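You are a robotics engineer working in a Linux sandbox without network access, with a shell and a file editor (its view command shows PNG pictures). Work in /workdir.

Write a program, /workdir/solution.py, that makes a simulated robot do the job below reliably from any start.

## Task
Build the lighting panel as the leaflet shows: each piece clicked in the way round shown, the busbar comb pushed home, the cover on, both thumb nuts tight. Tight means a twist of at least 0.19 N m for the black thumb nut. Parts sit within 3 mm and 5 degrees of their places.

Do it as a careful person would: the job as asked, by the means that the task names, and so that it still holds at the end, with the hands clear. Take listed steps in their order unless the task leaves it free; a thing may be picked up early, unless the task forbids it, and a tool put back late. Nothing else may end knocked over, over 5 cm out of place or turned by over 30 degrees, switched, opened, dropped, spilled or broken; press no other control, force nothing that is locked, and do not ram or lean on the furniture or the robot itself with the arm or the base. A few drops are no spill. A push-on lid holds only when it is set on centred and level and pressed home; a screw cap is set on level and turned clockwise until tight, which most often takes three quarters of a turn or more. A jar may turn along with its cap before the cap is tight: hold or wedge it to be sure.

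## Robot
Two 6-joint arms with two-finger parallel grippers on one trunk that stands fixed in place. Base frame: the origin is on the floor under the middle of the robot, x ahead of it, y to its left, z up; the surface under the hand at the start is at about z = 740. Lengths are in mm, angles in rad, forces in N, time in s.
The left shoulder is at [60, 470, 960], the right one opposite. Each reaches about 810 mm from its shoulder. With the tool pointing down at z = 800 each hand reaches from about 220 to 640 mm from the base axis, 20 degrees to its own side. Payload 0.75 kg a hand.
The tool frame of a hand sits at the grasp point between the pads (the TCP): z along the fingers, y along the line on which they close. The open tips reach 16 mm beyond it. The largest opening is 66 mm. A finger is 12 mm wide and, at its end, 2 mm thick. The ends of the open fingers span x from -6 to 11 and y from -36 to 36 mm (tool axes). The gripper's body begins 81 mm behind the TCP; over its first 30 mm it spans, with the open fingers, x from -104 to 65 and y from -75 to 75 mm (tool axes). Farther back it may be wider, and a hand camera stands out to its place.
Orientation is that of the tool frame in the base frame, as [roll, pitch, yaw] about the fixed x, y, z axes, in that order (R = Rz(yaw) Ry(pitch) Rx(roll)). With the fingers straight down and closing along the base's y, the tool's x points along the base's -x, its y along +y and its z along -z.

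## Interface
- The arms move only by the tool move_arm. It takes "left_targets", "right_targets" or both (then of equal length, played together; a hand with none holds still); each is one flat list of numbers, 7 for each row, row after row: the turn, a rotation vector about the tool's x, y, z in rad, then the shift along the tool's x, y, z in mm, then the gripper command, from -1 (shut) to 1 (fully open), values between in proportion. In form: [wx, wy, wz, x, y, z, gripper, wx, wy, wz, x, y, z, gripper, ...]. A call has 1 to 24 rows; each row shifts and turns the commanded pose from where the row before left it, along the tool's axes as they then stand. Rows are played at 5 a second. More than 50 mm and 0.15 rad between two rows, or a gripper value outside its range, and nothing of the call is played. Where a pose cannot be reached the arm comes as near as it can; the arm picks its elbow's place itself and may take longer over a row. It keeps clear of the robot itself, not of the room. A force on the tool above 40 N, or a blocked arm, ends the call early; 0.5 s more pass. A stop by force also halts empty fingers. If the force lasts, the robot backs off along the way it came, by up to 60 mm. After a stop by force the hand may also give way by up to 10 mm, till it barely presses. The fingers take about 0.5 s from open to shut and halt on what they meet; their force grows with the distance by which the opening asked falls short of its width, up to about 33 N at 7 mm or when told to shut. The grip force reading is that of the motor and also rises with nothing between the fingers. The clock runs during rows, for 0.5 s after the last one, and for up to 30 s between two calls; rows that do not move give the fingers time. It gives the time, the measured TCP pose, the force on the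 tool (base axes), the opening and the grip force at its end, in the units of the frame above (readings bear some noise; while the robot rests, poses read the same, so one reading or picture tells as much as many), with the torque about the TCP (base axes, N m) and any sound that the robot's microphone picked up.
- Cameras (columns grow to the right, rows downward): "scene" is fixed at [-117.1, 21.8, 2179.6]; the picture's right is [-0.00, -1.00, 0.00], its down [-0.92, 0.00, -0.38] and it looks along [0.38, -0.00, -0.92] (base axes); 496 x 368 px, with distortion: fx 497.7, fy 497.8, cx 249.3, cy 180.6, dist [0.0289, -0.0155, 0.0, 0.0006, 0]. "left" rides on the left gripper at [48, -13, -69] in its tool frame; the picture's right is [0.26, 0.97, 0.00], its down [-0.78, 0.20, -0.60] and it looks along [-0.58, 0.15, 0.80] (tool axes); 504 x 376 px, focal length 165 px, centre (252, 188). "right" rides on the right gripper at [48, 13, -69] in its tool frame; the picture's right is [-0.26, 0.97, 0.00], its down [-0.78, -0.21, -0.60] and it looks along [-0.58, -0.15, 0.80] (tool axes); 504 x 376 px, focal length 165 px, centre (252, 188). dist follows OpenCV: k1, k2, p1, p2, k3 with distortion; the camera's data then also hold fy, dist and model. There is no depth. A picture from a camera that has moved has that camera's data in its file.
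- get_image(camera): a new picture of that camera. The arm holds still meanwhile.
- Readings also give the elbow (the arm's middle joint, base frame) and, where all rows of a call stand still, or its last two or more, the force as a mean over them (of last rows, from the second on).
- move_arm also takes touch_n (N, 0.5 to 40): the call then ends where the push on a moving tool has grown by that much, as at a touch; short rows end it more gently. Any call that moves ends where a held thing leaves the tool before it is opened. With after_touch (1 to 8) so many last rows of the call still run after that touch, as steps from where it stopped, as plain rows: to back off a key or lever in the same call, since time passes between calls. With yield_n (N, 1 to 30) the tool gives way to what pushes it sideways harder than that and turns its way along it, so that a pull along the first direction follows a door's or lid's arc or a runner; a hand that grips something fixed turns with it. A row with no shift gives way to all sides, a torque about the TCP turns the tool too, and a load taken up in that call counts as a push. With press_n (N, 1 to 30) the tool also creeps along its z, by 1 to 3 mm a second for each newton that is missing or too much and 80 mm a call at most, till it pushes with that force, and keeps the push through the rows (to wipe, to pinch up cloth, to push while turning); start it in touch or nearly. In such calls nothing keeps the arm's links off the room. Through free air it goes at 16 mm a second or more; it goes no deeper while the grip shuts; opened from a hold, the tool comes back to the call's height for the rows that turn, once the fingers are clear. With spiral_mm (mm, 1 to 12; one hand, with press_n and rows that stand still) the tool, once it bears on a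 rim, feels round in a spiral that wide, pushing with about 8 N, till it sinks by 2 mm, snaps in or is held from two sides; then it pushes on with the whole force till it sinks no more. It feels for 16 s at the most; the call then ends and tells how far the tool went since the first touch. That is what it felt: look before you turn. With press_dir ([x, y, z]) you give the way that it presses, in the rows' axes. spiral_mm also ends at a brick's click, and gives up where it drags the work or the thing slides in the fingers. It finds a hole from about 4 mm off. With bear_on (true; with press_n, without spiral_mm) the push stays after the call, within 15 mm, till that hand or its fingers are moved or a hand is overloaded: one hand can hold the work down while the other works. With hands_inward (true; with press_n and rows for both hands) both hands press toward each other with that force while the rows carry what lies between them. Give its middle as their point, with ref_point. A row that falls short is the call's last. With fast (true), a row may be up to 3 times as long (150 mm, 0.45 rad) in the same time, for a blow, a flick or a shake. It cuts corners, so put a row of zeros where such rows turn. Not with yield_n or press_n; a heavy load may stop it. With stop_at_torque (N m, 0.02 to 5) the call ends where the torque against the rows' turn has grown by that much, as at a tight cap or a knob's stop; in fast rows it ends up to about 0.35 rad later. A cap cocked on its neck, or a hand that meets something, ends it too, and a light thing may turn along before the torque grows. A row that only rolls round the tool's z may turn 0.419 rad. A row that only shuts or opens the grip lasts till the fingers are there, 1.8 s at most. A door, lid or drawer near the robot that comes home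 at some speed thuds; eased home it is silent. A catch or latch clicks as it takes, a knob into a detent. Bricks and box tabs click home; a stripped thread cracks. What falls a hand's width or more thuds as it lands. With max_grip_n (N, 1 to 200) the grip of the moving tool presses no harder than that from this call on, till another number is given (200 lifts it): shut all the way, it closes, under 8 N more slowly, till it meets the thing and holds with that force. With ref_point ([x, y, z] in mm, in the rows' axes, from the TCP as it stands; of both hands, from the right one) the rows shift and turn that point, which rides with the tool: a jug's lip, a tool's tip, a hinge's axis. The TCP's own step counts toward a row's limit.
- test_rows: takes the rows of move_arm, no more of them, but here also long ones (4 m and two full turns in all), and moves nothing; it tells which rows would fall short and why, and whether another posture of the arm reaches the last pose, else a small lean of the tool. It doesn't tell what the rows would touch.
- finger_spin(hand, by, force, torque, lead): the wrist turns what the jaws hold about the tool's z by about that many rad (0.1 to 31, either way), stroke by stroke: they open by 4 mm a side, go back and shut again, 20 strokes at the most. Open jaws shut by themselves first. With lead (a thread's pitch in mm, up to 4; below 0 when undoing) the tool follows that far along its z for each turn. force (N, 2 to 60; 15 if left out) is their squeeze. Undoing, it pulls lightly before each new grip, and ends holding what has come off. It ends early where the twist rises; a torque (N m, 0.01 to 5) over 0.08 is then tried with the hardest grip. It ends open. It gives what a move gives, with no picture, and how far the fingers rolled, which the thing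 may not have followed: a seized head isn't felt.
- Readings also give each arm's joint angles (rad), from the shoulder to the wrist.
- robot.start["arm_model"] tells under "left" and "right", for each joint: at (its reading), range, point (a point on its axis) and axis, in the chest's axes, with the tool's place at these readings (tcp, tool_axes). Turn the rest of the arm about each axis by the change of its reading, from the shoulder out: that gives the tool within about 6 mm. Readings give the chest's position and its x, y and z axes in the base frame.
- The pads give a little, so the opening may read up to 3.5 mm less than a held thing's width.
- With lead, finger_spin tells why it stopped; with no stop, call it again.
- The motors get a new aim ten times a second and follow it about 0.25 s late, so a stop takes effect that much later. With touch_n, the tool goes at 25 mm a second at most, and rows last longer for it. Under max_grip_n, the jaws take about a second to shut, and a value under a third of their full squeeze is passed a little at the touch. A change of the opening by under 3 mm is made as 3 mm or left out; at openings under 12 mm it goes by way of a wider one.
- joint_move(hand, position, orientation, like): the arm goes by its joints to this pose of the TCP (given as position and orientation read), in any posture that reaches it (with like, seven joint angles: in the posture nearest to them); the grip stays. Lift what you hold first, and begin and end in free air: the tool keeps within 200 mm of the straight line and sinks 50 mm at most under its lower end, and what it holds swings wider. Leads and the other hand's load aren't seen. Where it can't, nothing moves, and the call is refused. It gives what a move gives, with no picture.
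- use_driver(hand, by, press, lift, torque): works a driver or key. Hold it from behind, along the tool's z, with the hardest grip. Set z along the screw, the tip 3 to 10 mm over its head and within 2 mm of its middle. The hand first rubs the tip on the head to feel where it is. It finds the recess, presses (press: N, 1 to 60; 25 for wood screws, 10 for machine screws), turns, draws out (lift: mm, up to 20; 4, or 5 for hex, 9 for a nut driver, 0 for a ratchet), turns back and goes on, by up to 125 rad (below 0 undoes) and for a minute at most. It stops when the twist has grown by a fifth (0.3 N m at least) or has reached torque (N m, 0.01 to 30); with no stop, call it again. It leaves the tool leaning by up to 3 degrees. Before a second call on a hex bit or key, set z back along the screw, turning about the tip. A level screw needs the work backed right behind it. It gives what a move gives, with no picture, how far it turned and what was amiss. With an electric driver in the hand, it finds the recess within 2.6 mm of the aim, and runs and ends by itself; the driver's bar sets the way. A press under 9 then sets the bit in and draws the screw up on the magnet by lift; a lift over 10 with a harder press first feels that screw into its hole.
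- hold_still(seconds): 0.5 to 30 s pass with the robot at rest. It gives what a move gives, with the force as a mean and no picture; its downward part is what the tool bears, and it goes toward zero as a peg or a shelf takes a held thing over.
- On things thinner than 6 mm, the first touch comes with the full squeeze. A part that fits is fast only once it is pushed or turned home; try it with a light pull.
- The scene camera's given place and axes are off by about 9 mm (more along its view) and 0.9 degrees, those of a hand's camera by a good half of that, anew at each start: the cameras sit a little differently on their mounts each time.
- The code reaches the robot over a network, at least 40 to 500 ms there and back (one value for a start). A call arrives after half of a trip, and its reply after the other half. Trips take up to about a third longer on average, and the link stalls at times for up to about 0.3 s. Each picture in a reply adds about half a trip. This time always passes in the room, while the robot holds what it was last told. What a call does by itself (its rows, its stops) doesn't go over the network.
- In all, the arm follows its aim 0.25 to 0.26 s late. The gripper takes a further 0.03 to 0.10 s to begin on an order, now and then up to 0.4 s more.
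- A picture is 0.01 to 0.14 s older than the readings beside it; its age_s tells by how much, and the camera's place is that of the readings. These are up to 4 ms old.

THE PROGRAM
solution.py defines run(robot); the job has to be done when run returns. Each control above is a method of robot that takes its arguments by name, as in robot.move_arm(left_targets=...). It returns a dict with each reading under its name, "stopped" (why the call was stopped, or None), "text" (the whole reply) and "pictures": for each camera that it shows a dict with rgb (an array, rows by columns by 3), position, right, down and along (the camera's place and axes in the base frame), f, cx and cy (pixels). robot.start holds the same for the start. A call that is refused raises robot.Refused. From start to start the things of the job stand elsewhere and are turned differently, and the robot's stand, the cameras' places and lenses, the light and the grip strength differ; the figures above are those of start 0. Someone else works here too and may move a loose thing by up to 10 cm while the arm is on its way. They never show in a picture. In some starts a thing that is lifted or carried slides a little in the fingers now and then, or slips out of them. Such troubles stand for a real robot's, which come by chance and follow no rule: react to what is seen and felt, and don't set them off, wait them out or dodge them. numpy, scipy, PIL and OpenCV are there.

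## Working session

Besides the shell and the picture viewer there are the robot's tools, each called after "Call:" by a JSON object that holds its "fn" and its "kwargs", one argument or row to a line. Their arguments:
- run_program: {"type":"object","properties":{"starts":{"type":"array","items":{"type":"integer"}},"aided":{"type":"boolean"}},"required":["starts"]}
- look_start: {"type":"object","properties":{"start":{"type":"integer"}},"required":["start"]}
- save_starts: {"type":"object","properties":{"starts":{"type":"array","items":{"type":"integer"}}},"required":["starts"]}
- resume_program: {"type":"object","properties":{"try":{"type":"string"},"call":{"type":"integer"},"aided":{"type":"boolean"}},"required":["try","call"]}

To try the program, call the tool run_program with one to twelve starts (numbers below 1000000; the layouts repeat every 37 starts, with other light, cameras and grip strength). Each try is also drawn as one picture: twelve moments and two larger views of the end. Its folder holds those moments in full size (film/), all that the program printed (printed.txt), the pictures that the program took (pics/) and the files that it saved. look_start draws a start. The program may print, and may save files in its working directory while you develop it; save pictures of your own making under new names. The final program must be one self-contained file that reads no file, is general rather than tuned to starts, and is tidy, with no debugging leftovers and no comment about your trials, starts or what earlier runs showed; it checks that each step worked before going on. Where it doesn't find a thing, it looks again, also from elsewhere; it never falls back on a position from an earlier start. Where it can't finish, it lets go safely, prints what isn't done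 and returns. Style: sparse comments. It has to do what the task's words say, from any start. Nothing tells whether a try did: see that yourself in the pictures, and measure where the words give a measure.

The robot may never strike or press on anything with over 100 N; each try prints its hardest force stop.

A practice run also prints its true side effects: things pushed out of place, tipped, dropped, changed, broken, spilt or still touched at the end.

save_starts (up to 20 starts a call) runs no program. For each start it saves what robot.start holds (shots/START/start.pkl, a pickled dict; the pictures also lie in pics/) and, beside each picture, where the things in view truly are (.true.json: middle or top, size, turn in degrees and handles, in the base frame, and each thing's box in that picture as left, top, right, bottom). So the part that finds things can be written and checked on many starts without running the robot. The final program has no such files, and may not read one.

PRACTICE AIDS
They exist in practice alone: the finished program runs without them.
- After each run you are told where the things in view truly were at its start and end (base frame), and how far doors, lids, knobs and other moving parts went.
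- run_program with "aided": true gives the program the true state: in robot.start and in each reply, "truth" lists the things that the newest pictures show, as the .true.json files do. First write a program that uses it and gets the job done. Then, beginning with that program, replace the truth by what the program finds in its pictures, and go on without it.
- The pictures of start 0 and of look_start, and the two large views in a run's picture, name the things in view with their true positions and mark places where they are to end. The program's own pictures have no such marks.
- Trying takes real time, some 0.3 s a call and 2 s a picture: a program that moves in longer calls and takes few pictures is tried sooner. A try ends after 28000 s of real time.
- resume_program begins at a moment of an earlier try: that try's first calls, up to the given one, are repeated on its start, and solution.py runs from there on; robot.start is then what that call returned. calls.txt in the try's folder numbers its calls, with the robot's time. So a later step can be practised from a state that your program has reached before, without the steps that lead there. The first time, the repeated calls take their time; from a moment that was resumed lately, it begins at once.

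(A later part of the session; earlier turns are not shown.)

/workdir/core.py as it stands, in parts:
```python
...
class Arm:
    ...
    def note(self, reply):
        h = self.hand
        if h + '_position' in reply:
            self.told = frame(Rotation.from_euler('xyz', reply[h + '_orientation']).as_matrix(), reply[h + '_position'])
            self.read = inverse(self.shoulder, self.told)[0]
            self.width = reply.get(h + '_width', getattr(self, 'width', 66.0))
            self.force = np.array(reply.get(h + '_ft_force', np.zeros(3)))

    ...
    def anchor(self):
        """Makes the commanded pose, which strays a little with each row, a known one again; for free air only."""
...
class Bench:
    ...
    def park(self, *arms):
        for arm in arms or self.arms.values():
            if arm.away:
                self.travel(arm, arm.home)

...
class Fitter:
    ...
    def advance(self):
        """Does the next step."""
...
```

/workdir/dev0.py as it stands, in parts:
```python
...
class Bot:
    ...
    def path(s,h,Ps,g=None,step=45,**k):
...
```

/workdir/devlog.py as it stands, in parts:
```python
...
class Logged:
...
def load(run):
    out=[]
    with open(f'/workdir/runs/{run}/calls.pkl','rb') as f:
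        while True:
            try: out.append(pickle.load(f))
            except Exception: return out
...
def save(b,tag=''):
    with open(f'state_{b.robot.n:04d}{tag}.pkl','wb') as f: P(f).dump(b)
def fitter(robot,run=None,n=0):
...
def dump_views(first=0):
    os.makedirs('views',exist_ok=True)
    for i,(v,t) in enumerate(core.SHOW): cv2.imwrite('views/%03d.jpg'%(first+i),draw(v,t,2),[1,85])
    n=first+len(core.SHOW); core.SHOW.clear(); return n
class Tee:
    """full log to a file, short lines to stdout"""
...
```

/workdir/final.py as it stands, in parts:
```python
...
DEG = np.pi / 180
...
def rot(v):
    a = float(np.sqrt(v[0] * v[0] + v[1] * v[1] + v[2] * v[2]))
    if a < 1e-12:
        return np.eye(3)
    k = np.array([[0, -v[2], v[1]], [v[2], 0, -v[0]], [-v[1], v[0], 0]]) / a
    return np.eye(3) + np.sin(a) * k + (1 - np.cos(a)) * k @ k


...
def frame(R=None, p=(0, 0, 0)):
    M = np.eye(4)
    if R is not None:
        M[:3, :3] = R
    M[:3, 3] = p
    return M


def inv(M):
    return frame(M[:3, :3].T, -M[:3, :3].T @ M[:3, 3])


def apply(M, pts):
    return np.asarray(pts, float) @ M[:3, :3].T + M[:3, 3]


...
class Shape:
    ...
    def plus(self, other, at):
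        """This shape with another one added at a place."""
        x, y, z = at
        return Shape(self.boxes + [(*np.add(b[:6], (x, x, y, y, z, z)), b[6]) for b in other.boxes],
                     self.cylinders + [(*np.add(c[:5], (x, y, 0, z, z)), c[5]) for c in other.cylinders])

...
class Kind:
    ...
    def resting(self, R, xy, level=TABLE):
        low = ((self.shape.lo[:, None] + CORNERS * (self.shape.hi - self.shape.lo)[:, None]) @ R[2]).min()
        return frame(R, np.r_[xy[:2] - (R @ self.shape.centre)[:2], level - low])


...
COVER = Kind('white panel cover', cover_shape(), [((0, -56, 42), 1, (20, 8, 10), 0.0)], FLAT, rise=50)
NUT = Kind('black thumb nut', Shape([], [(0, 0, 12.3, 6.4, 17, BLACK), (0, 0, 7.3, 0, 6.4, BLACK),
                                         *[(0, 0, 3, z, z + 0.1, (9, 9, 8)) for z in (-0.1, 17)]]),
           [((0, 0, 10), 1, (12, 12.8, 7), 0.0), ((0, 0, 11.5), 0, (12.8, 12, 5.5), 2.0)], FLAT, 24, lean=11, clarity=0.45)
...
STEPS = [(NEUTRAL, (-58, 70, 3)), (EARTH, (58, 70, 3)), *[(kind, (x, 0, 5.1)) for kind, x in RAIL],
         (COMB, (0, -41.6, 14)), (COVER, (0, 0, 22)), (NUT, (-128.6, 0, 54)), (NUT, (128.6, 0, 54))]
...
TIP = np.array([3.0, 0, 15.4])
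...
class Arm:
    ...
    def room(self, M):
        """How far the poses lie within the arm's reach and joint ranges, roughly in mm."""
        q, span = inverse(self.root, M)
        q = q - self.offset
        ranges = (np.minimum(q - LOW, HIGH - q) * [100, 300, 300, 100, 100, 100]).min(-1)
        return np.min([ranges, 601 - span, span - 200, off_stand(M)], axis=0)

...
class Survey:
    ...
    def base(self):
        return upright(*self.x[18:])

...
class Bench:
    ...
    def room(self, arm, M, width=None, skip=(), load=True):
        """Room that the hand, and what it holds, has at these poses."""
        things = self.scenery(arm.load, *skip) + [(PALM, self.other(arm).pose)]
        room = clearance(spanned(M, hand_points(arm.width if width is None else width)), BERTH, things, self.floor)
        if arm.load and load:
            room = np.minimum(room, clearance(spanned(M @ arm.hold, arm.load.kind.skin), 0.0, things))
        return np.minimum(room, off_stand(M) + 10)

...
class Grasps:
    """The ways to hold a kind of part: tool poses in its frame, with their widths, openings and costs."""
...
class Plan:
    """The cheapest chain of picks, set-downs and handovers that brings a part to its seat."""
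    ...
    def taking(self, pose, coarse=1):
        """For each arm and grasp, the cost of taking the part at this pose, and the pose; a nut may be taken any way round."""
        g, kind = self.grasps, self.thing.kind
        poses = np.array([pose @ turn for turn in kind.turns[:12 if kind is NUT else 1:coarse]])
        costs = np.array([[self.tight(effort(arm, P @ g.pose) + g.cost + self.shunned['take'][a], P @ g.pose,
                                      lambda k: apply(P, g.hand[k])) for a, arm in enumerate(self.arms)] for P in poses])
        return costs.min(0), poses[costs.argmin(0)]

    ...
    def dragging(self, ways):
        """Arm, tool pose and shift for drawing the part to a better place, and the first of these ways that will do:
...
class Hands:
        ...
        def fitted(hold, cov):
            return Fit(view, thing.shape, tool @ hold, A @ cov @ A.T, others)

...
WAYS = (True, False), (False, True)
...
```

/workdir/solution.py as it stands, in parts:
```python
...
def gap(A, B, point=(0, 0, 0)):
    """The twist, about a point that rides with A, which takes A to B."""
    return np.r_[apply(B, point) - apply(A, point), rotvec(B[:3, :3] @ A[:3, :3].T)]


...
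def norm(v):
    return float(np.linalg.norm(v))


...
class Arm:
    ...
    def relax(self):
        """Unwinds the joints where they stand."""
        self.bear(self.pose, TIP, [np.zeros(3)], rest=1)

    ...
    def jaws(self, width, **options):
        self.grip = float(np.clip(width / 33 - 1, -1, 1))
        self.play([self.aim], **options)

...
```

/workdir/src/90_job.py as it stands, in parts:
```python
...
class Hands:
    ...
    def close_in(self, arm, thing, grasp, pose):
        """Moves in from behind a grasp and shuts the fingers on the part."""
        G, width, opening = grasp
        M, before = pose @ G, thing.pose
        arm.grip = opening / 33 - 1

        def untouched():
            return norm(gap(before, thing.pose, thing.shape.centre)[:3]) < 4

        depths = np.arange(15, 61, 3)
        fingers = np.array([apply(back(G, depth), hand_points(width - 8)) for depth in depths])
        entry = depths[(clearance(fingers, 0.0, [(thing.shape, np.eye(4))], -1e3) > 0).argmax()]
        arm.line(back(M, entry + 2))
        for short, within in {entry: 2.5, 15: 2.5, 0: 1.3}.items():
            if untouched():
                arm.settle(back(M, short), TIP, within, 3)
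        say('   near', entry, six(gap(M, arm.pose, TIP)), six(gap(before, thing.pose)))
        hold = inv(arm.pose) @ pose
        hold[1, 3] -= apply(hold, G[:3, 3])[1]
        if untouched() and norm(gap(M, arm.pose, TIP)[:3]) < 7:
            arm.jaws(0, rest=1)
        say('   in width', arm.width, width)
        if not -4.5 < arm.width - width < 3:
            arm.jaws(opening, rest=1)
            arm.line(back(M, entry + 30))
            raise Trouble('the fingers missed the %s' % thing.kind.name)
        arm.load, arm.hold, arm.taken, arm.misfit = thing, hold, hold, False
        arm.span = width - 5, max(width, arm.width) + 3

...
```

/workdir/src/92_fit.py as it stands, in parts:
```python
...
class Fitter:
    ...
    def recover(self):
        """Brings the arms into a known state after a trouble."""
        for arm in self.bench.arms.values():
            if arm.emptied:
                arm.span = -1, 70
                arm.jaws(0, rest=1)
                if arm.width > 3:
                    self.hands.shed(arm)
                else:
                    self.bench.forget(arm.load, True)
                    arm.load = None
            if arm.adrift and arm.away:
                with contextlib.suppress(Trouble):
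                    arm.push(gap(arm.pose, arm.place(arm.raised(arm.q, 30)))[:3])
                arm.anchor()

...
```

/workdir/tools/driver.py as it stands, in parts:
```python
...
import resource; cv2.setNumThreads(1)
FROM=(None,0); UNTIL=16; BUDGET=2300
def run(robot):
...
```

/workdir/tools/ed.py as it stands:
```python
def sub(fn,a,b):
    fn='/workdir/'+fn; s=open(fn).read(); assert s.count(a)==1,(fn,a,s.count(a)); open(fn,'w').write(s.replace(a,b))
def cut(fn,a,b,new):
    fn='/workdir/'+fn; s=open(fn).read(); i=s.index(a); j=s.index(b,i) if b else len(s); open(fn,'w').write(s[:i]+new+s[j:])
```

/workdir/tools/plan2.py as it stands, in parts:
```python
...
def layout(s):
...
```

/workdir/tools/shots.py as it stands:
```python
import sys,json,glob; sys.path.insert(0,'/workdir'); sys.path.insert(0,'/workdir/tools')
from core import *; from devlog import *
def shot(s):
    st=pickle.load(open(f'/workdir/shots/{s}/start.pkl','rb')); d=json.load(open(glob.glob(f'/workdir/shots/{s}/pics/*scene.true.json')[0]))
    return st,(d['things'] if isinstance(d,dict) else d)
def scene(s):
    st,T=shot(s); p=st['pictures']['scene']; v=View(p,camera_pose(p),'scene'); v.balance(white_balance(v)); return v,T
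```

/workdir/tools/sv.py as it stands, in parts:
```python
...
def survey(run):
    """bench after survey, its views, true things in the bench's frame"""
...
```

View /workdir/v/a.png

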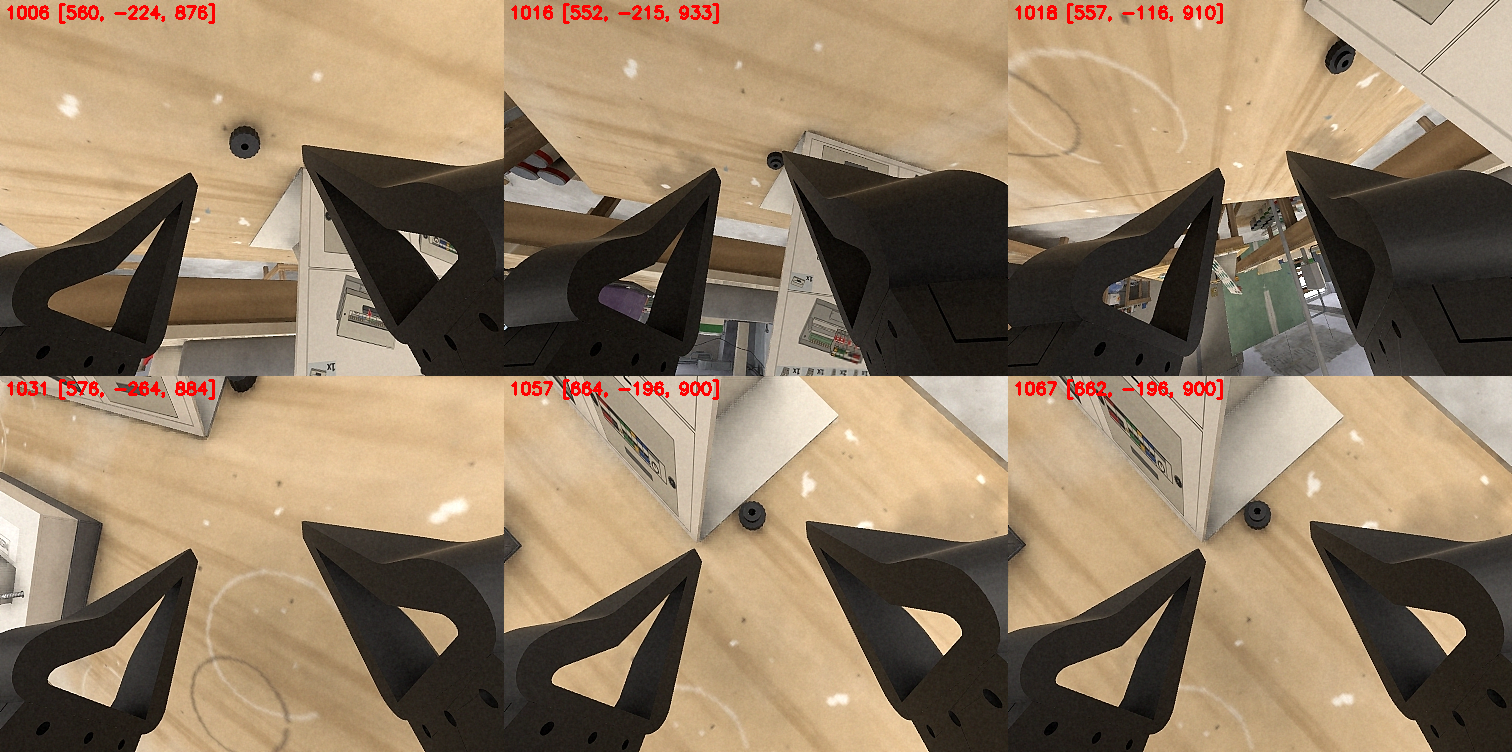

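```bash
cd /workdir && cat tools/plan2.py | head -40; python - <<'E'
import glob,os,json
d='/workdir/runs/065_start431'
pics=sorted([f for f in glob.glob(d+'/pics/*.json') if not os.path.basename(f).startswith('000')],key=lambda f:int(os.path.basename(f).split('_')[0]))
calls=[l.split() for l in open(d+'/calls.txt')]
it=iter(pics); out=[]
for c in calls:
    s=' '.join(c)
    if c[3]=='get_image': f=next(it); s+=' '+os.path.basename(f)[:-5]+str(json.load(open(f))['position'])
    out.append(s)
i=[k for k,s in enumerate(out) if '1001_left' in s][0]
print('\n'.join(out[i:i+75]))
E
```

```text
from shots import *
from multiprocessing import Pool
import collections
GR={}
def layout(s):
    st,T=shot(s); b=restore('023_start0',105); b.lid=None; b.floor=TABLE
    for a in b.arms.values(): a.offset=np.zeros(6); a.root=a.shoulder
    xy,b.leaflet=pickle.load(open('/workdir/lay2.pkl','rb'))[s%37]; b.survey.x[18:]=*xy,-np.pi/2; b.loose=[]
    for t in T:
        if t['name'] not in KINDS: continue
        k=KINDS[t['name']]; R=rot(Z*t['yaw']*DEG)
        if t['tilt']: R=R@(rot(X*np.pi/2)@np.eye(3) if k in(NEUTRAL,EARTH) else np.array([[0,0,1],[0,-1,0],[1,0,0.]]))
        b.loose.append(Thing(k,k.resting(R,np.array(t['centre']))))
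    b.open_up()
    return b
def job(s):
    b=layout(s); out=[]; t0=time.time()
    for kind,at in STEPS:
        g=GR[kind]=GR.get(kind) or Grasps(kind,b.arms.values())
        p=min([Plan(b,th,g,b.survey.base@frame(p=at if kind is not COMB else (0,-60,14))) for th in b.loose if th.kind is kind],key=lambda p:p.cost); m=p.moves; th=p.thing
        if m:
            M=m[-1][3]@g.pose[m[-1][2]]; a=m[-1][1]; t=gap(th.pose,m[0][3])
            out.append(('~%.0f/%.0f'%(abs(t[5])/DEG,norm(t[3:5])/DEG) if kind is not NUT and norm(t)>.01 else '')+''.join(w[0].upper() if a.side>0 else w[0] for w,a,_,_ in m)+'%.0f'%(np.arccos(min(1,-M[2,2]))/DEG)+('!' if a.room(M)<12 else ''))
        else: out.append('NONE%d(%d%d)'%(len(out),np.isfinite(p.first.min()),np.isfinite(p.seated.min())))
        b.loose.remove(th); b.fitted.append(kind)
        if kind is COVER: b.lid=frame(p=at)
        else: b.panel=b.panel.plus(kind.shape,at)
    print(s,b.survey.x[18:20].round().astype(int),' '.join(o for o in out if ALL or 'NONE' in o or '~' in o or len(o)>9),'%.0fs'%(time.time()-t0),flush=True)
ALL=len(sys.argv)>1
if __name__=='__main__':
    with Pool(2) as p: p.map(job,list(map(int,sys.argv[1:])) or range(37),1)
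939 1806.3 s get_image 1001_left[410.3, 300.6, 925.9]
940 1812.2 s joint_move
941 1816.9 s move_arm
942 1822.5 s move_arm
943 1823.8 s move_arm
944 1824.1 s get_image 1006_right[559.5, -224.2, 876.0]
945 1826.6 s move_arm
946 1828.1 s move_arm
947 1829.9 s move_arm
948 1831.4 s move_arm
949 1833.0 s move_arm
950 1834.4 s move_arm
951 1835.7 s move_arm
952 1838.3 s move_arm
953 1840.7 s move_arm
954 1840.9 s get_image 1016_right[551.5, -215.0, 932.6]
955 1845.6 s move_arm
956 1845.9 s get_image 1018_right[557.4, -115.7, 910.1]
957 1849.8 s move_arm
958 1850.1 s get_image 1020_right[616.9, -270.4, 938.1]
959 1861.3 s move_arm
960 1861.6 s get_image 1022_right[679.2, -215.6, 896.4]
961 1864.1 s move_arm
962 1865.6 s move_arm
963 1867.4 s move_arm
964 1871.6 s move_arm
965 1872.7 s move_arm
966 1875.3 s move_arm
967 1877.3 s move_arm
968 1877.5 s get_image 1031_right[575.7, -263.5, 883.7]
969 1878.7 s joint_move
970 1882.5 s move_arm
971 1882.7 s get_image 1034_right[541.9, -250.1, 995.8]
972 1885.6 s move_arm
973 1885.9 s get_image 1036_right[486.4, -109.1, 991.6]
974 1889.8 s move_arm
975 1890.0 s get_image 1038_right[595.4, -412.2, 992.2]
976 1894.6 s move_arm
977 1894.8 s get_image 1040_right[461.1, -52.0, 981.2]
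978 1899.0 s move_arm
979 1899.2 s get_image 1042_right[628.1, -305.2, 988.6]
980 1902.0 s move_arm
981 1902.2 s get_image 1044_right[639.2, -222.4, 979.8]
982 1910.0 s move_arm
983 1910.2 s get_image 1046_right[664.7, -192.7, 900.7]
984 1912.8 s move_arm
985 1914.3 s move_arm
986 1916.0 s move_arm
987 1920.2 s move_arm
988 1921.4 s move_arm
989 1923.9 s move_arm
990 1925.9 s move_arm
991 1926.1 s get_image 1054_right[562.8, -242.0, 888.4]
992 1932.3 s joint_move
993 1934.8 s move_arm
994 1935.1 s get_image 1057_right[663.9, -196.0, 899.5]
995 1937.6 s move_arm
996 1939.2 s move_arm
997 1940.9 s move_arm
998 1945.1 s move_arm
999 1946.3 s move_arm
1000 1948.8 s move_arm
1001 1950.8 s move_arm
1002 1951.0 s get_image 1065_right[563.3, -241.2, 889.0]
1003 1958.5 s move_arm
1004 1958.8 s get_image 1067_right[661.6, -195.5, 899.5]
1005 1961.3 s move_arm
1006 1962.9 s move_arm
1007 1964.6 s move_arm
1008 1968.8 s move_arm
1009 1969.9 s move_arm
1010 1972.5 s move_arm
1011 1974.4 s move_arm
1012 1974.7 s get_image 1076_right[563.0, -242.8, 887.8]
1013 1982.6 s move_arm
```

```bash
cd /workdir && cat > tools/n431.py <<'E'
from plan2 import *
def setup(s=24,xy=(706,-159),R=rot(X*np.pi)):
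    b=layout(s); nut=[t for t in b.loose if t.kind is NUT][0]
    for k,at in STEPS[:15]:
        if k is COVER: b.lid=frame(p=at)
        else: b.panel=b.panel.plus(k.shape,at)
        b.fitted.append(k)
    b.loose=[nut]; nut.pose=NUT.resting(R,np.array(xy,float)); return b,nut
if __name__=='__main__':
    b,nut=setup(); g=Grasps(NUT,b.arms.values()); arm=b.arms['right']
    L=b.survey.base@b.leaflet; print('leaflet',L[:3,3].round(),'nut in leaflet',apply(inv(L),nut.middle).round())
    seat=b.survey.base@frame(p=STEPS[15][1])
    for label,things in(('all',None),('none',[])):
        p=Plan(b,nut,g,seat)
        if things is not None: p.things=things
        c=p.taking(nut.pose)[0]; print(label,'take',c.min(),np.isfinite(c).sum(1),'moves',[(w,a.hand) for w,a,_,_ in p.moves])
    p=Plan(b,nut,g,seat)
    for ways in WAYS:
        d=p.dragging(ways)
        if d: a,M,shift,h=d; print(ways,a.hand,M[:3,3].round(),'tilt',np.arccos(-M[2,2])/DEG,'room',a.room(M),shift.round(),h,'tip',(apply(M,TIP)-nut.middle).round(1))
    for r in range(600,750,10):
        nut.pose=NUT.resting(rot(X*np.pi),np.array([60+r*0.96,-470+r*0.28])); p=Plan(b,nut,g,seat); c=p.first
        nut.pose=NUT.resting(np.eye(3),np.array([60+r*0.96,-470+r*0.28])); p2=Plan(b,nut,g,seat)
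        print(r,'down %.1f %.1f'%(c.min(),p.cost),[w for w,*_ in p.moves],'up %.1f'%p2.first.min())
E
cd tools && export OMP_NUM_THREADS=1 OPENBLAS_NUM_THREADS=1 && time python n431.py
```

```text
leaflet [653.  61. 740.] nut in leaflet [218.  49.  37.]
all take inf [0 0] moves []
none take 1.8836253666874225 [0 3] moves []
600 down 0.8 15.4 ['take', 'pass', 'fit'] up 0.6
610 down 0.8 15.4 ['take', 'pass', 'fit'] up 0.6
620 down 0.9 15.4 ['take', 'pass', 'fit'] up 0.6
630 down 0.9 15.4 ['take', 'pass', 'fit'] up 0.7
640 down 0.9 15.4 ['take', 'pass', 'fit'] up 0.7
650 down 1.0 15.4 ['take', 'pass', 'fit'] up 0.8
660 down 1.1 15.5 ['take', 'pass', 'fit'] up 0.9
670 down 1.1 15.6 ['take', 'pass', 'fit'] up 0.9
680 down 1.1 15.6 ['take', 'pass', 'fit'] up 0.9
690 down 1.2 15.8 ['take', 'pass', 'fit'] up 1.0
700 down 1.3 15.8 ['take', 'pass', 'fit'] up 1.1
710 down 1.5 15.9 ['take', 'pass', 'fit'] up 1.3
720 down 4.8 18.3 ['take', 'pass', 'fit'] up 1.8
730 down inf inf [] up 3.6
740 down inf inf [] up inf
real	2m46.197s
user	2m39.031s
sys	0m7.076s
```

```bash
cd /workdir && cat devlog.py && cat tools/replay.py | head -50
```

```text
import sys, pickle, time, traceback, os, numpy as np, cv2
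import core
np.set_printoptions(precision=2,suppress=True,linewidth=170)
class Logged:
    def __init__(s,robot,budget=500):
        s._r=robot; s.start=robot.start; s.Refused=robot.Refused; s.f=open('calls.pkl','wb'); pickle.dump(('start',{},robot.start),s.f); s.n=0; s.last=robot.start; s.budget=budget
    def __getattr__(s,name):
        if name.startswith('__'): raise AttributeError(name)
        def call(**k):
            s.budget-=1
            if s.budget<0: raise SystemError('budget')
            r=getattr(s._r,name)(**k); s.n+=1; s.last=r; pickle.dump((name,k,r),s.f); s.f.flush(); return r
        return call
    def __reduce__(s): return (type(None),())
def load(run):
    out=[]
    with open(f'/workdir/runs/{run}/calls.pkl','rb') as f:
        while True:
            try: out.append(pickle.load(f))
            except Exception: return out
KINDS={k.name:k for k,_ in core.STEPS}
class P(pickle.Pickler):
    def persistent_id(s,o):
        if isinstance(o,Logged): return ('robot',)
        if isinstance(o,core.Grasps): return ('grasps',o.kind.name)
        if isinstance(o,core.Kind): return ('kind',o.name)
        if isinstance(o,core.Shape):
            for k in KINDS.values():
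                if k.shape is o: return ('shape',k.name)
def save(b,tag=''):
    with open(f'state_{b.robot.n:04d}{tag}.pkl','wb') as f: P(f).dump(b)
def fitter(robot,run=None,n=0):
    F=core.Fitter.__new__(core.Fitter)
    if run is None: F.__init__(robot); return F
    b=F.bench=restore(run,n,robot); F.hands=core.Hands(b); F.unclipped=0; b.clicks=getattr(b,'clicks',min(len(b.fitted),12)); F.grasps=core.functools.cache(lambda kind: core.Grasps(kind,b.arms.values()))
    if b.used is None: b.open_up()
    b.panel=core.BASE
    b.lid=None
    for k,at in core.STEPS[:F.step]:
        if k is core.COVER: b.lid=core.frame(p=at)
        else: b.panel=b.panel.plus(k.shape,at)
    return F
def dump_views(first=0):
    os.makedirs('views',exist_ok=True)
    for i,(v,t) in enumerate(core.SHOW): cv2.imwrite('views/%03d.jpg'%(first+i),draw(v,t,2),[1,85])
    n=first+len(core.SHOW); core.SHOW.clear(); return n
class Tee:
    """full log to a file, short lines to stdout"""
    def __init__(s): s.o=sys.stdout; s.f=open('log.txt','w'); s.buf=''; sys.stdout=s
    def write(s,t):
        s.f.write(t); s.f.flush(); s.buf+=t
        while '\n' in s.buf:
            l,s.buf=s.buf.split('\n',1)
            if not l.startswith(' '): s.o.write(l[:200]+'\n')
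    def flush(s): pass
def restore(run,n,robot=None):
    import glob
    class U(pickle.Unpickler):
        def persistent_load(s,i): return robot if i[0]=='robot' else None if i[0]=='grasps' else KINDS[i[1]] if i[0]=='kind' else KINDS[i[1]].shape
    b=U(open(glob.glob(f'/workdir/runs/{run}/state_{n:04d}*.pkl')[0],'rb')).load()
    if robot is not None: robot.n=n
    if isinstance(getattr(b,'used',None),list): b.used=cv2.convexHull(np.float32(b.used)) if b.used else None
    if not isinstance(getattr(b,'lost',None),list): b.lost=[]
    return b
def truth(r):
    t=r.get('truth',[]); return t['things'] if isinstance(t,dict) else t
def sounds(r):
    return [l for l in r['text'].split('\n') if not l.startswith(('left','right','chest','time_s','truth'))]
def draw(view,things,s=2,flip=True):
    im=cv2.resize(np.clip(view.rgb,0,255).astype(np.uint8)[:,:,::-1],None,fx=s,fy=s,interpolation=cv2.INTER_CUBIC)
    for i,(sh,pose) in enumerate(things):
        e=core.Edges(view,sh,pose,things[:i]+things[i+1:])
        if not len(e.px): continue
        e.scan(3); r,w=e.match(np.zeros(6),0.9)
        for p,k in zip(e.px,w/e.weight): cv2.circle(im,tuple(np.rint((p+.5)*s-.5).astype(int).tolist()),0 if s<2 else 1,(0,255,0) if k>0.3 else (0,0,255),-1)
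    return im[::-1,::-1].copy() if flip and view.hand!='scene' else im
def tile(ims,cols,fn='/workdir/v/a.png'):
    ims=list(ims); h=max(i.shape[0] for i in ims); w=max(i.shape[1] for i in ims)
    ims=[np.pad(i,((0,h-i.shape[0]),(0,w-i.shape[1]),(0,0))) for i in ims]
    while len(ims)%cols: ims.append(ims[0]*0)
    cv2.imwrite(fn,np.vstack([np.hstack(ims[k:k+cols]) for k in range(0,len(ims),cols)]))
def compare(b,T):
    """things vs truth, after removing the common shift"""
    T=[t for t in T if t['name'] in KINDS]; out=[]; d=[]
    for t in T:
        c=np.array(t['centre']); th=min(b.loose,key=lambda x:np.linalg.norm(x.middle-c),default=None); d.append((t,th,th.middle-c))
    m=np.median([x[2] for x in d],axis=0); bad=[]
    for t,th,e in d:
        if np.linalg.norm(e-m)>9 or th.kind.name!=t['name']: bad.append((t['name'],th.kind.name,(e-m).round()))
    return f'{len(b.loose)} things, shift {m}, bad {bad}'
import os; os.environ['OMP_NUM_THREADS']=os.environ['OPENBLAS_NUM_THREADS']='1'
import sys; sys.path.insert(0,'/workdir')
from core import *
from devlog import *
import glob
class End(BaseException): pass
class Replay:
    class Refused(Exception): pass
    def __init__(s,run,n,until,off=0):
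        s.c=load(run); s.n=n; s.until=until; s.start=s.c[0][2]; s.off=off
    def __getattr__(s,name):
        if name.startswith('__'): raise AttributeError(name)
        def call(**k):
            if s.n>=s.until or s.n+1-s.off>=len(s.c): raise End()
            s.n+=1; nm,kk,r=s.c[s.n-s.off]
            if nm!=name: print('DIVERGED',s.n,nm,name); raise End()
            return r
        return call
def replay(run,until,off=0):
    ns=sorted(int(os.path.basename(f)[6:10]) for f in glob.glob(f'/workdir/runs/{run}/state_*.pkl')); n=max(k for k in ns if k<=until)
    r=Replay(run,n,until,off); F=fitter(r,run,n)
    try:
        while F.step<16: F.advance(); F.mend()
    except End: pass
    except Trouble as t: print('T',t)
    return F
```

```bash
cd /workdir && export OMP_NUM_THREADS=1 OPENBLAS_NUM_THREADS=1 && python - <<'E'
import sys; sys.path.insert(0,'tools')
from ed import *
sub('src/90_job.py',"""        if untouched() and norm(gap(M, arm.pose, TIP)[:3]) < 7:
            arm.jaws(0, rest=1)
""","""        if untouched() and norm(gap(M, arm.pose, TIP)[:3]) < 7:
            try:
                arm.jaws(0, rest=1)
            except Trouble:
                arm.relax()
                arm.jaws(0, rest=1)
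""")
sub('src/92_fit.py',"""            if arm.adrift and arm.away:
""","""            if not arm.load and arm.grip == -1 and arm.width > 3:
                arm.jaws(arm.width + 10, rest=1)
            if arm.adrift and arm.away:
""")
E
./build.sh && sed 's/UNTIL=16/UNTIL=0/' tools/driver.py > solution.py
```

```text
(no output)
```

Call:
{"fn": "run_program", "kwargs": {
  "starts": [431],
  "aided": true
}}

```text
start 431: the program ran to its end; ended at 119 s after 38 calls; force stops 0; side effects: none; picture: runs/066_start431/film.png
truly, at the start (base frame, mm): busbar comb middle [268.0, 146.0, 748.0], turned 89.0 degrees; white panel cover middle [398.0, 448.0, 766.0], turned -94.0 degrees; blue neutral bar middle [569.0, 182.0, 748.0], turned -179.0 degrees; green earth bar middle [675.0, 390.0, 748.0], turned 126.0 degrees; red main switch middle [423.0, -322.0, 758.0], turned -6.0 degrees; black earth leakage trip middle [339.0, -68.0, 778.0], turned 103.0 degrees; green breaker middle [294.0, -217.0, 778.0], turned -88.0 degrees; green breaker middle [444.0, -84.0, 778.0], turned -119.0 degrees; yellow breaker middle [411.0, -251.0, 778.0], turned -95.0 degrees; blue breaker middle [315.0, -137.0, 778.0], turned -94.0 degrees; blue breaker middle [434.0, -159.0, 778.0], turned -115.0 degrees; grey time switch middle [571.0, -73.0, 758.0], turned -105.0 degrees; white blanking piece middle [544.0, -286.0, 749.0], turned 150.0 degrees; black end stop middle [571.0, 112.0, 745.0], turned -177.0 degrees; black thumb nut middle [631.0, -207.0, 748.0], turned -105.0 degrees; black thumb nut middle [523.0, -372.0, 748.0], turned 128.0 degrees
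truly, at the end (base frame, mm): busbar comb middle [268.0, 146.0, 748.0], turned 89.0 degrees; white panel cover middle [398.0, 448.0, 766.0], turned -94.0 degrees; blue neutral bar middle [569.0, 182.0, 748.0], turned -179.0 degrees; green earth bar middle [675.0, 390.0, 748.0], turned 126.0 degrees; red main switch middle [423.0, -322.0, 758.0], turned -6.0 degrees; black earth leakage trip middle [339.0, -68.0, 778.0], turned 103.0 degrees; green breaker middle [294.0, -217.0, 778.0], turned -88.0 degrees; green breaker middle [444.0, -84.0, 778.0], turned -119.0 degrees; yellow breaker middle [411.0, -251.0, 778.0], turned -95.0 degrees; blue breaker middle [315.0, -137.0, 778.0], turned -94.0 degrees; blue breaker middle [434.0, -159.0, 778.0], turned -115.0 degrees; grey time switch middle [571.0, -73.0, 758.0], turned -105.0 degrees; white blanking piece middle [544.0, -286.0, 749.0], turned 150.0 degrees; black end stop middle [571.0, 112.0, 745.0], turned -177.0 degrees; black thumb nut middle [631.0, -207.0, 748.0], turned -105.0 degrees; black thumb nut middle [523.0, -372.0, 748.0], turned 128.0 degrees
step 0 call 38 cpu 22 wall 53 MB 284
```

```bash
cd /workdir && ls runs/066_start431 && cat > tools/driver431.py <<'E'
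import os; os.environ['OMP_NUM_THREADS']=os.environ['OPENBLAS_NUM_THREADS']='1'
import sys; sys.path.insert(0,'/workdir')
from core import *
from devlog import *
cv2.setNumThreads(1)
def run(robot):
    robot=Logged(robot,420); Tee(); nv=0
    F=fitter(robot,'066_start431',38); b=F.bench; robot.n=0
    for k,at in STEPS[:15]:
        if k is COVER: b.lid=frame(p=at)
        else: b.panel=b.panel.plus(k.shape,at)
        b.fitted.append(k)
    b.clicks=12; b.loose=[]; b.lost=[(NUT,np.array([631.,-207,748]),True)]
    for a in b.arms.values(): a.note(robot.start); a.adrift=True; a.aim=a.told; a.grip=1.0
    try:
        b.arms['right'].anchor(); save(b)
        F.advance(); save(F.bench,'_%d'%F.step); b.park()
    except Exception: print('FAILED',traceback.format_exc()[-300:].replace('\n ','\n.'))
    dump_views(nv); print('step',F.step,'call',robot.n)
E
cp tools/driver431.py solution.py
```

```text
calls.pkl
calls.txt
film
film.png
log.txt
pics
printed.txt
solution.py
state_0037.pkl
views
```

Call:
{"fn": "resume_program", "kwargs": {
  "try": "065_start431",
  "call": 953,
  "aided": true
}}

```text
start 431: the program crashed; ended at 1841 s after 0 calls; force stops 0; side effects: none; picture: runs/067_start431/film.png
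truly, at the start (base frame, mm): busbar comb middle [268.0, 146.0, 748.0], turned 89.0 degrees; white panel cover middle [398.0, 448.0, 766.0], turned -94.0 degrees; blue neutral bar middle [569.0, 182.0, 748.0], turned -179.0 degrees; green earth bar middle [675.0, 390.0, 748.0], turned 126.0 degrees; red main switch middle [423.0, -322.0, 758.0], turned -6.0 degrees; black earth leakage trip middle [339.0, -68.0, 778.0], turned 103.0 degrees; green breaker middle [294.0, -217.0, 778.0], turned -88.0 degrees; green breaker middle [444.0, -84.0, 778.0], turned -119.0 degrees; yellow breaker middle [411.0, -251.0, 778.0], turned -95.0 degrees; blue breaker middle [315.0, -137.0, 778.0], turned -94.0 degrees; blue breaker middle [434.0, -159.0, 778.0], turned -115.0 degrees; grey time switch middle [571.0, -73.0, 758.0], turned -105.0 degrees; white blanking piece middle [544.0, -286.0, 749.0], turned 150.0 degrees; black end stop middle [571.0, 112.0, 745.0], turned -177.0 degrees; black thumb nut middle [631.0, -207.0, 748.0], turned -105.0 degrees; black thumb nut middle [523.0, -372.0, 748.0], turned 128.0 degrees
truly, at the end (base frame, mm): busbar comb middle [383.0, 125.0, 762.0], turned -90.0 degrees; white panel cover middle [424.0, 126.0, 790.0], turned -90.0 degrees; blue neutral bar middle [495.0, 183.0, 756.0], turned -90.0 degrees; green earth bar middle [495.0, 67.0, 756.0], turned 90.0 degrees; red main switch middle [425.0, 215.0, 784.0], turned -90.0 degrees; black earth leakage trip middle [425.0, 179.0, 784.0], turned -90.0 degrees; green breaker middle [425.0, 152.0, 784.0], turned -90.0 degrees; green breaker middle [425.0, 134.0, 784.0], turned -90.0 degrees; yellow breaker middle [425.0, 116.0, 784.0], turned -90.0 degrees; blue breaker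 middle [425.0, 98.0, 784.0], turned -90.0 degrees; blue breaker middle [425.0, 80.0, 784.0], turned -90.0 degrees; grey time switch middle [425.0, 53.0, 782.0], turned -90.0 degrees; white blanking piece middle [425.0, 26.0, 779.0], turned -90.0 degrees; black end stop middle [425.0, 12.0, 763.0], turned 90.0 degrees; black thumb nut middle [704.0, -161.0, 748.0], turned 17.0 degrees; black thumb nut middle [425.0, 254.0, 802.0], turned 68.0 degrees
Traceback (most recent call last):
  File "solution.py", line 8, in run
    F=fitter(robot,'066_start431',38); b=F.bench; robot.n=0
  File "/workdir/devlog.py", line 35, in fitter
    b=F.bench=restore(run,n,robot); F.hands=core.Hands(b); F.unclipped=0; b.clicks=getattr(b,'clicks',min(len(b.fitted),12)); F.grasps=core.functools.cache(lambda kind: core.Grasps(kind,b.arms.values()))
              ~~~~~~~^^^^^^^^^^^^^
  File "/workdir/devlog.py", line 60, in restore
    b=U(open(glob.glob(f'/workdir/runs/{run}/state_{n:04d}*.pkl')[0],'rb')).load()
             ~~~~~~~~~~~~~~~~~~~~~~~~~~~~~~~~~~~~~~~~~~~~~~~~~~~~^^^
IndexError: list index out of range
```

```bash
cd /workdir && sed -i "s/'066_start431',38/'066_start431',37/" tools/driver431.py && cp tools/driver431.py solution.py
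```

```text
(no output)
```

Call:
{"fn": "resume_program", "kwargs": {
  "try": "065_start431",
  "call": 953,
  "aided": true
}}

```text
start 431: the program ran to its end; ended at 2058 s after 90 calls; force stops 0; side effects: none; picture: runs/068_start431/film.png
truly, at the start (base frame, mm): busbar comb middle [268.0, 146.0, 748.0], turned 89.0 degrees; white panel cover middle [398.0, 448.0, 766.0], turned -94.0 degrees; blue neutral bar middle [569.0, 182.0, 748.0], turned -179.0 degrees; green earth bar middle [675.0, 390.0, 748.0], turned 126.0 degrees; red main switch middle [423.0, -322.0, 758.0], turned -6.0 degrees; black earth leakage trip middle [339.0, -68.0, 778.0], turned 103.0 degrees; green breaker middle [294.0, -217.0, 778.0], turned -88.0 degrees; green breaker middle [444.0, -84.0, 778.0], turned -119.0 degrees; yellow breaker middle [411.0, -251.0, 778.0], turned -95.0 degrees; blue breaker middle [315.0, -137.0, 778.0], turned -94.0 degrees; blue breaker middle [434.0, -159.0, 778.0], turned -115.0 degrees; grey time switch middle [571.0, -73.0, 758.0], turned -105.0 degrees; white blanking piece middle [544.0, -286.0, 749.0], turned 150.0 degrees; black end stop middle [571.0, 112.0, 745.0], turned -177.0 degrees; black thumb nut middle [631.0, -207.0, 748.0], turned -105.0 degrees; black thumb nut middle [523.0, -372.0, 748.0], turned 128.0 degrees
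truly, at the end (base frame, mm): white panel cover middle [424.0, 126.0, 790.0], turned -90.0 degrees; red main switch middle [425.0, 215.0, 784.0], turned -90.0 degrees; black earth leakage trip middle [425.0, 179.0, 784.0], turned -90.0 degrees; green breaker middle [425.0, 152.0, 784.0], turned -90.0 degrees; green breaker middle [425.0, 134.0, 784.0], turned -90.0 degrees; yellow breaker middle [425.0, 116.0, 784.0], turned -90.0 degrees; blue breaker middle [425.0, 98.0, 784.0], turned -90.0 degrees; blue breaker middle [425.0, 80.0, 784.0], turned -90.0 degrees; grey time switch middle [425.0, 53.0, 782.0], turned -90.0 degrees; white blanking piece middle [425.0, 26.0, 779.0], turned -90.0 degrees; black thumb nut middle [706.0, -160.0, 748.0], turned 16.0 degrees; black thumb nut middle [425.0, 254.0, 802.0], turned 68.0 degrees; leaflet middle [752.0, 65.0, 873.0], turned -92.0 degrees
Setback: found no way to bring the black thumb nut.
Setback: found no way to bring the black thumb nut.
Setback: found no way to bring the black thumb nut.
FAILED ack (most recent call last):
. File "solution.py", line 17, in run
.   F.advance(); save(F.bench,'_%d'%F.step); b.park()
.   ~~~~~~~~~^^
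. File "/workdir/core.py", line 2611, in advance
.   raise Trouble('the %s could not be fitted' % kind.name)
core.Trouble: the black thumb nut could not be fitted

step 15 call 90
```

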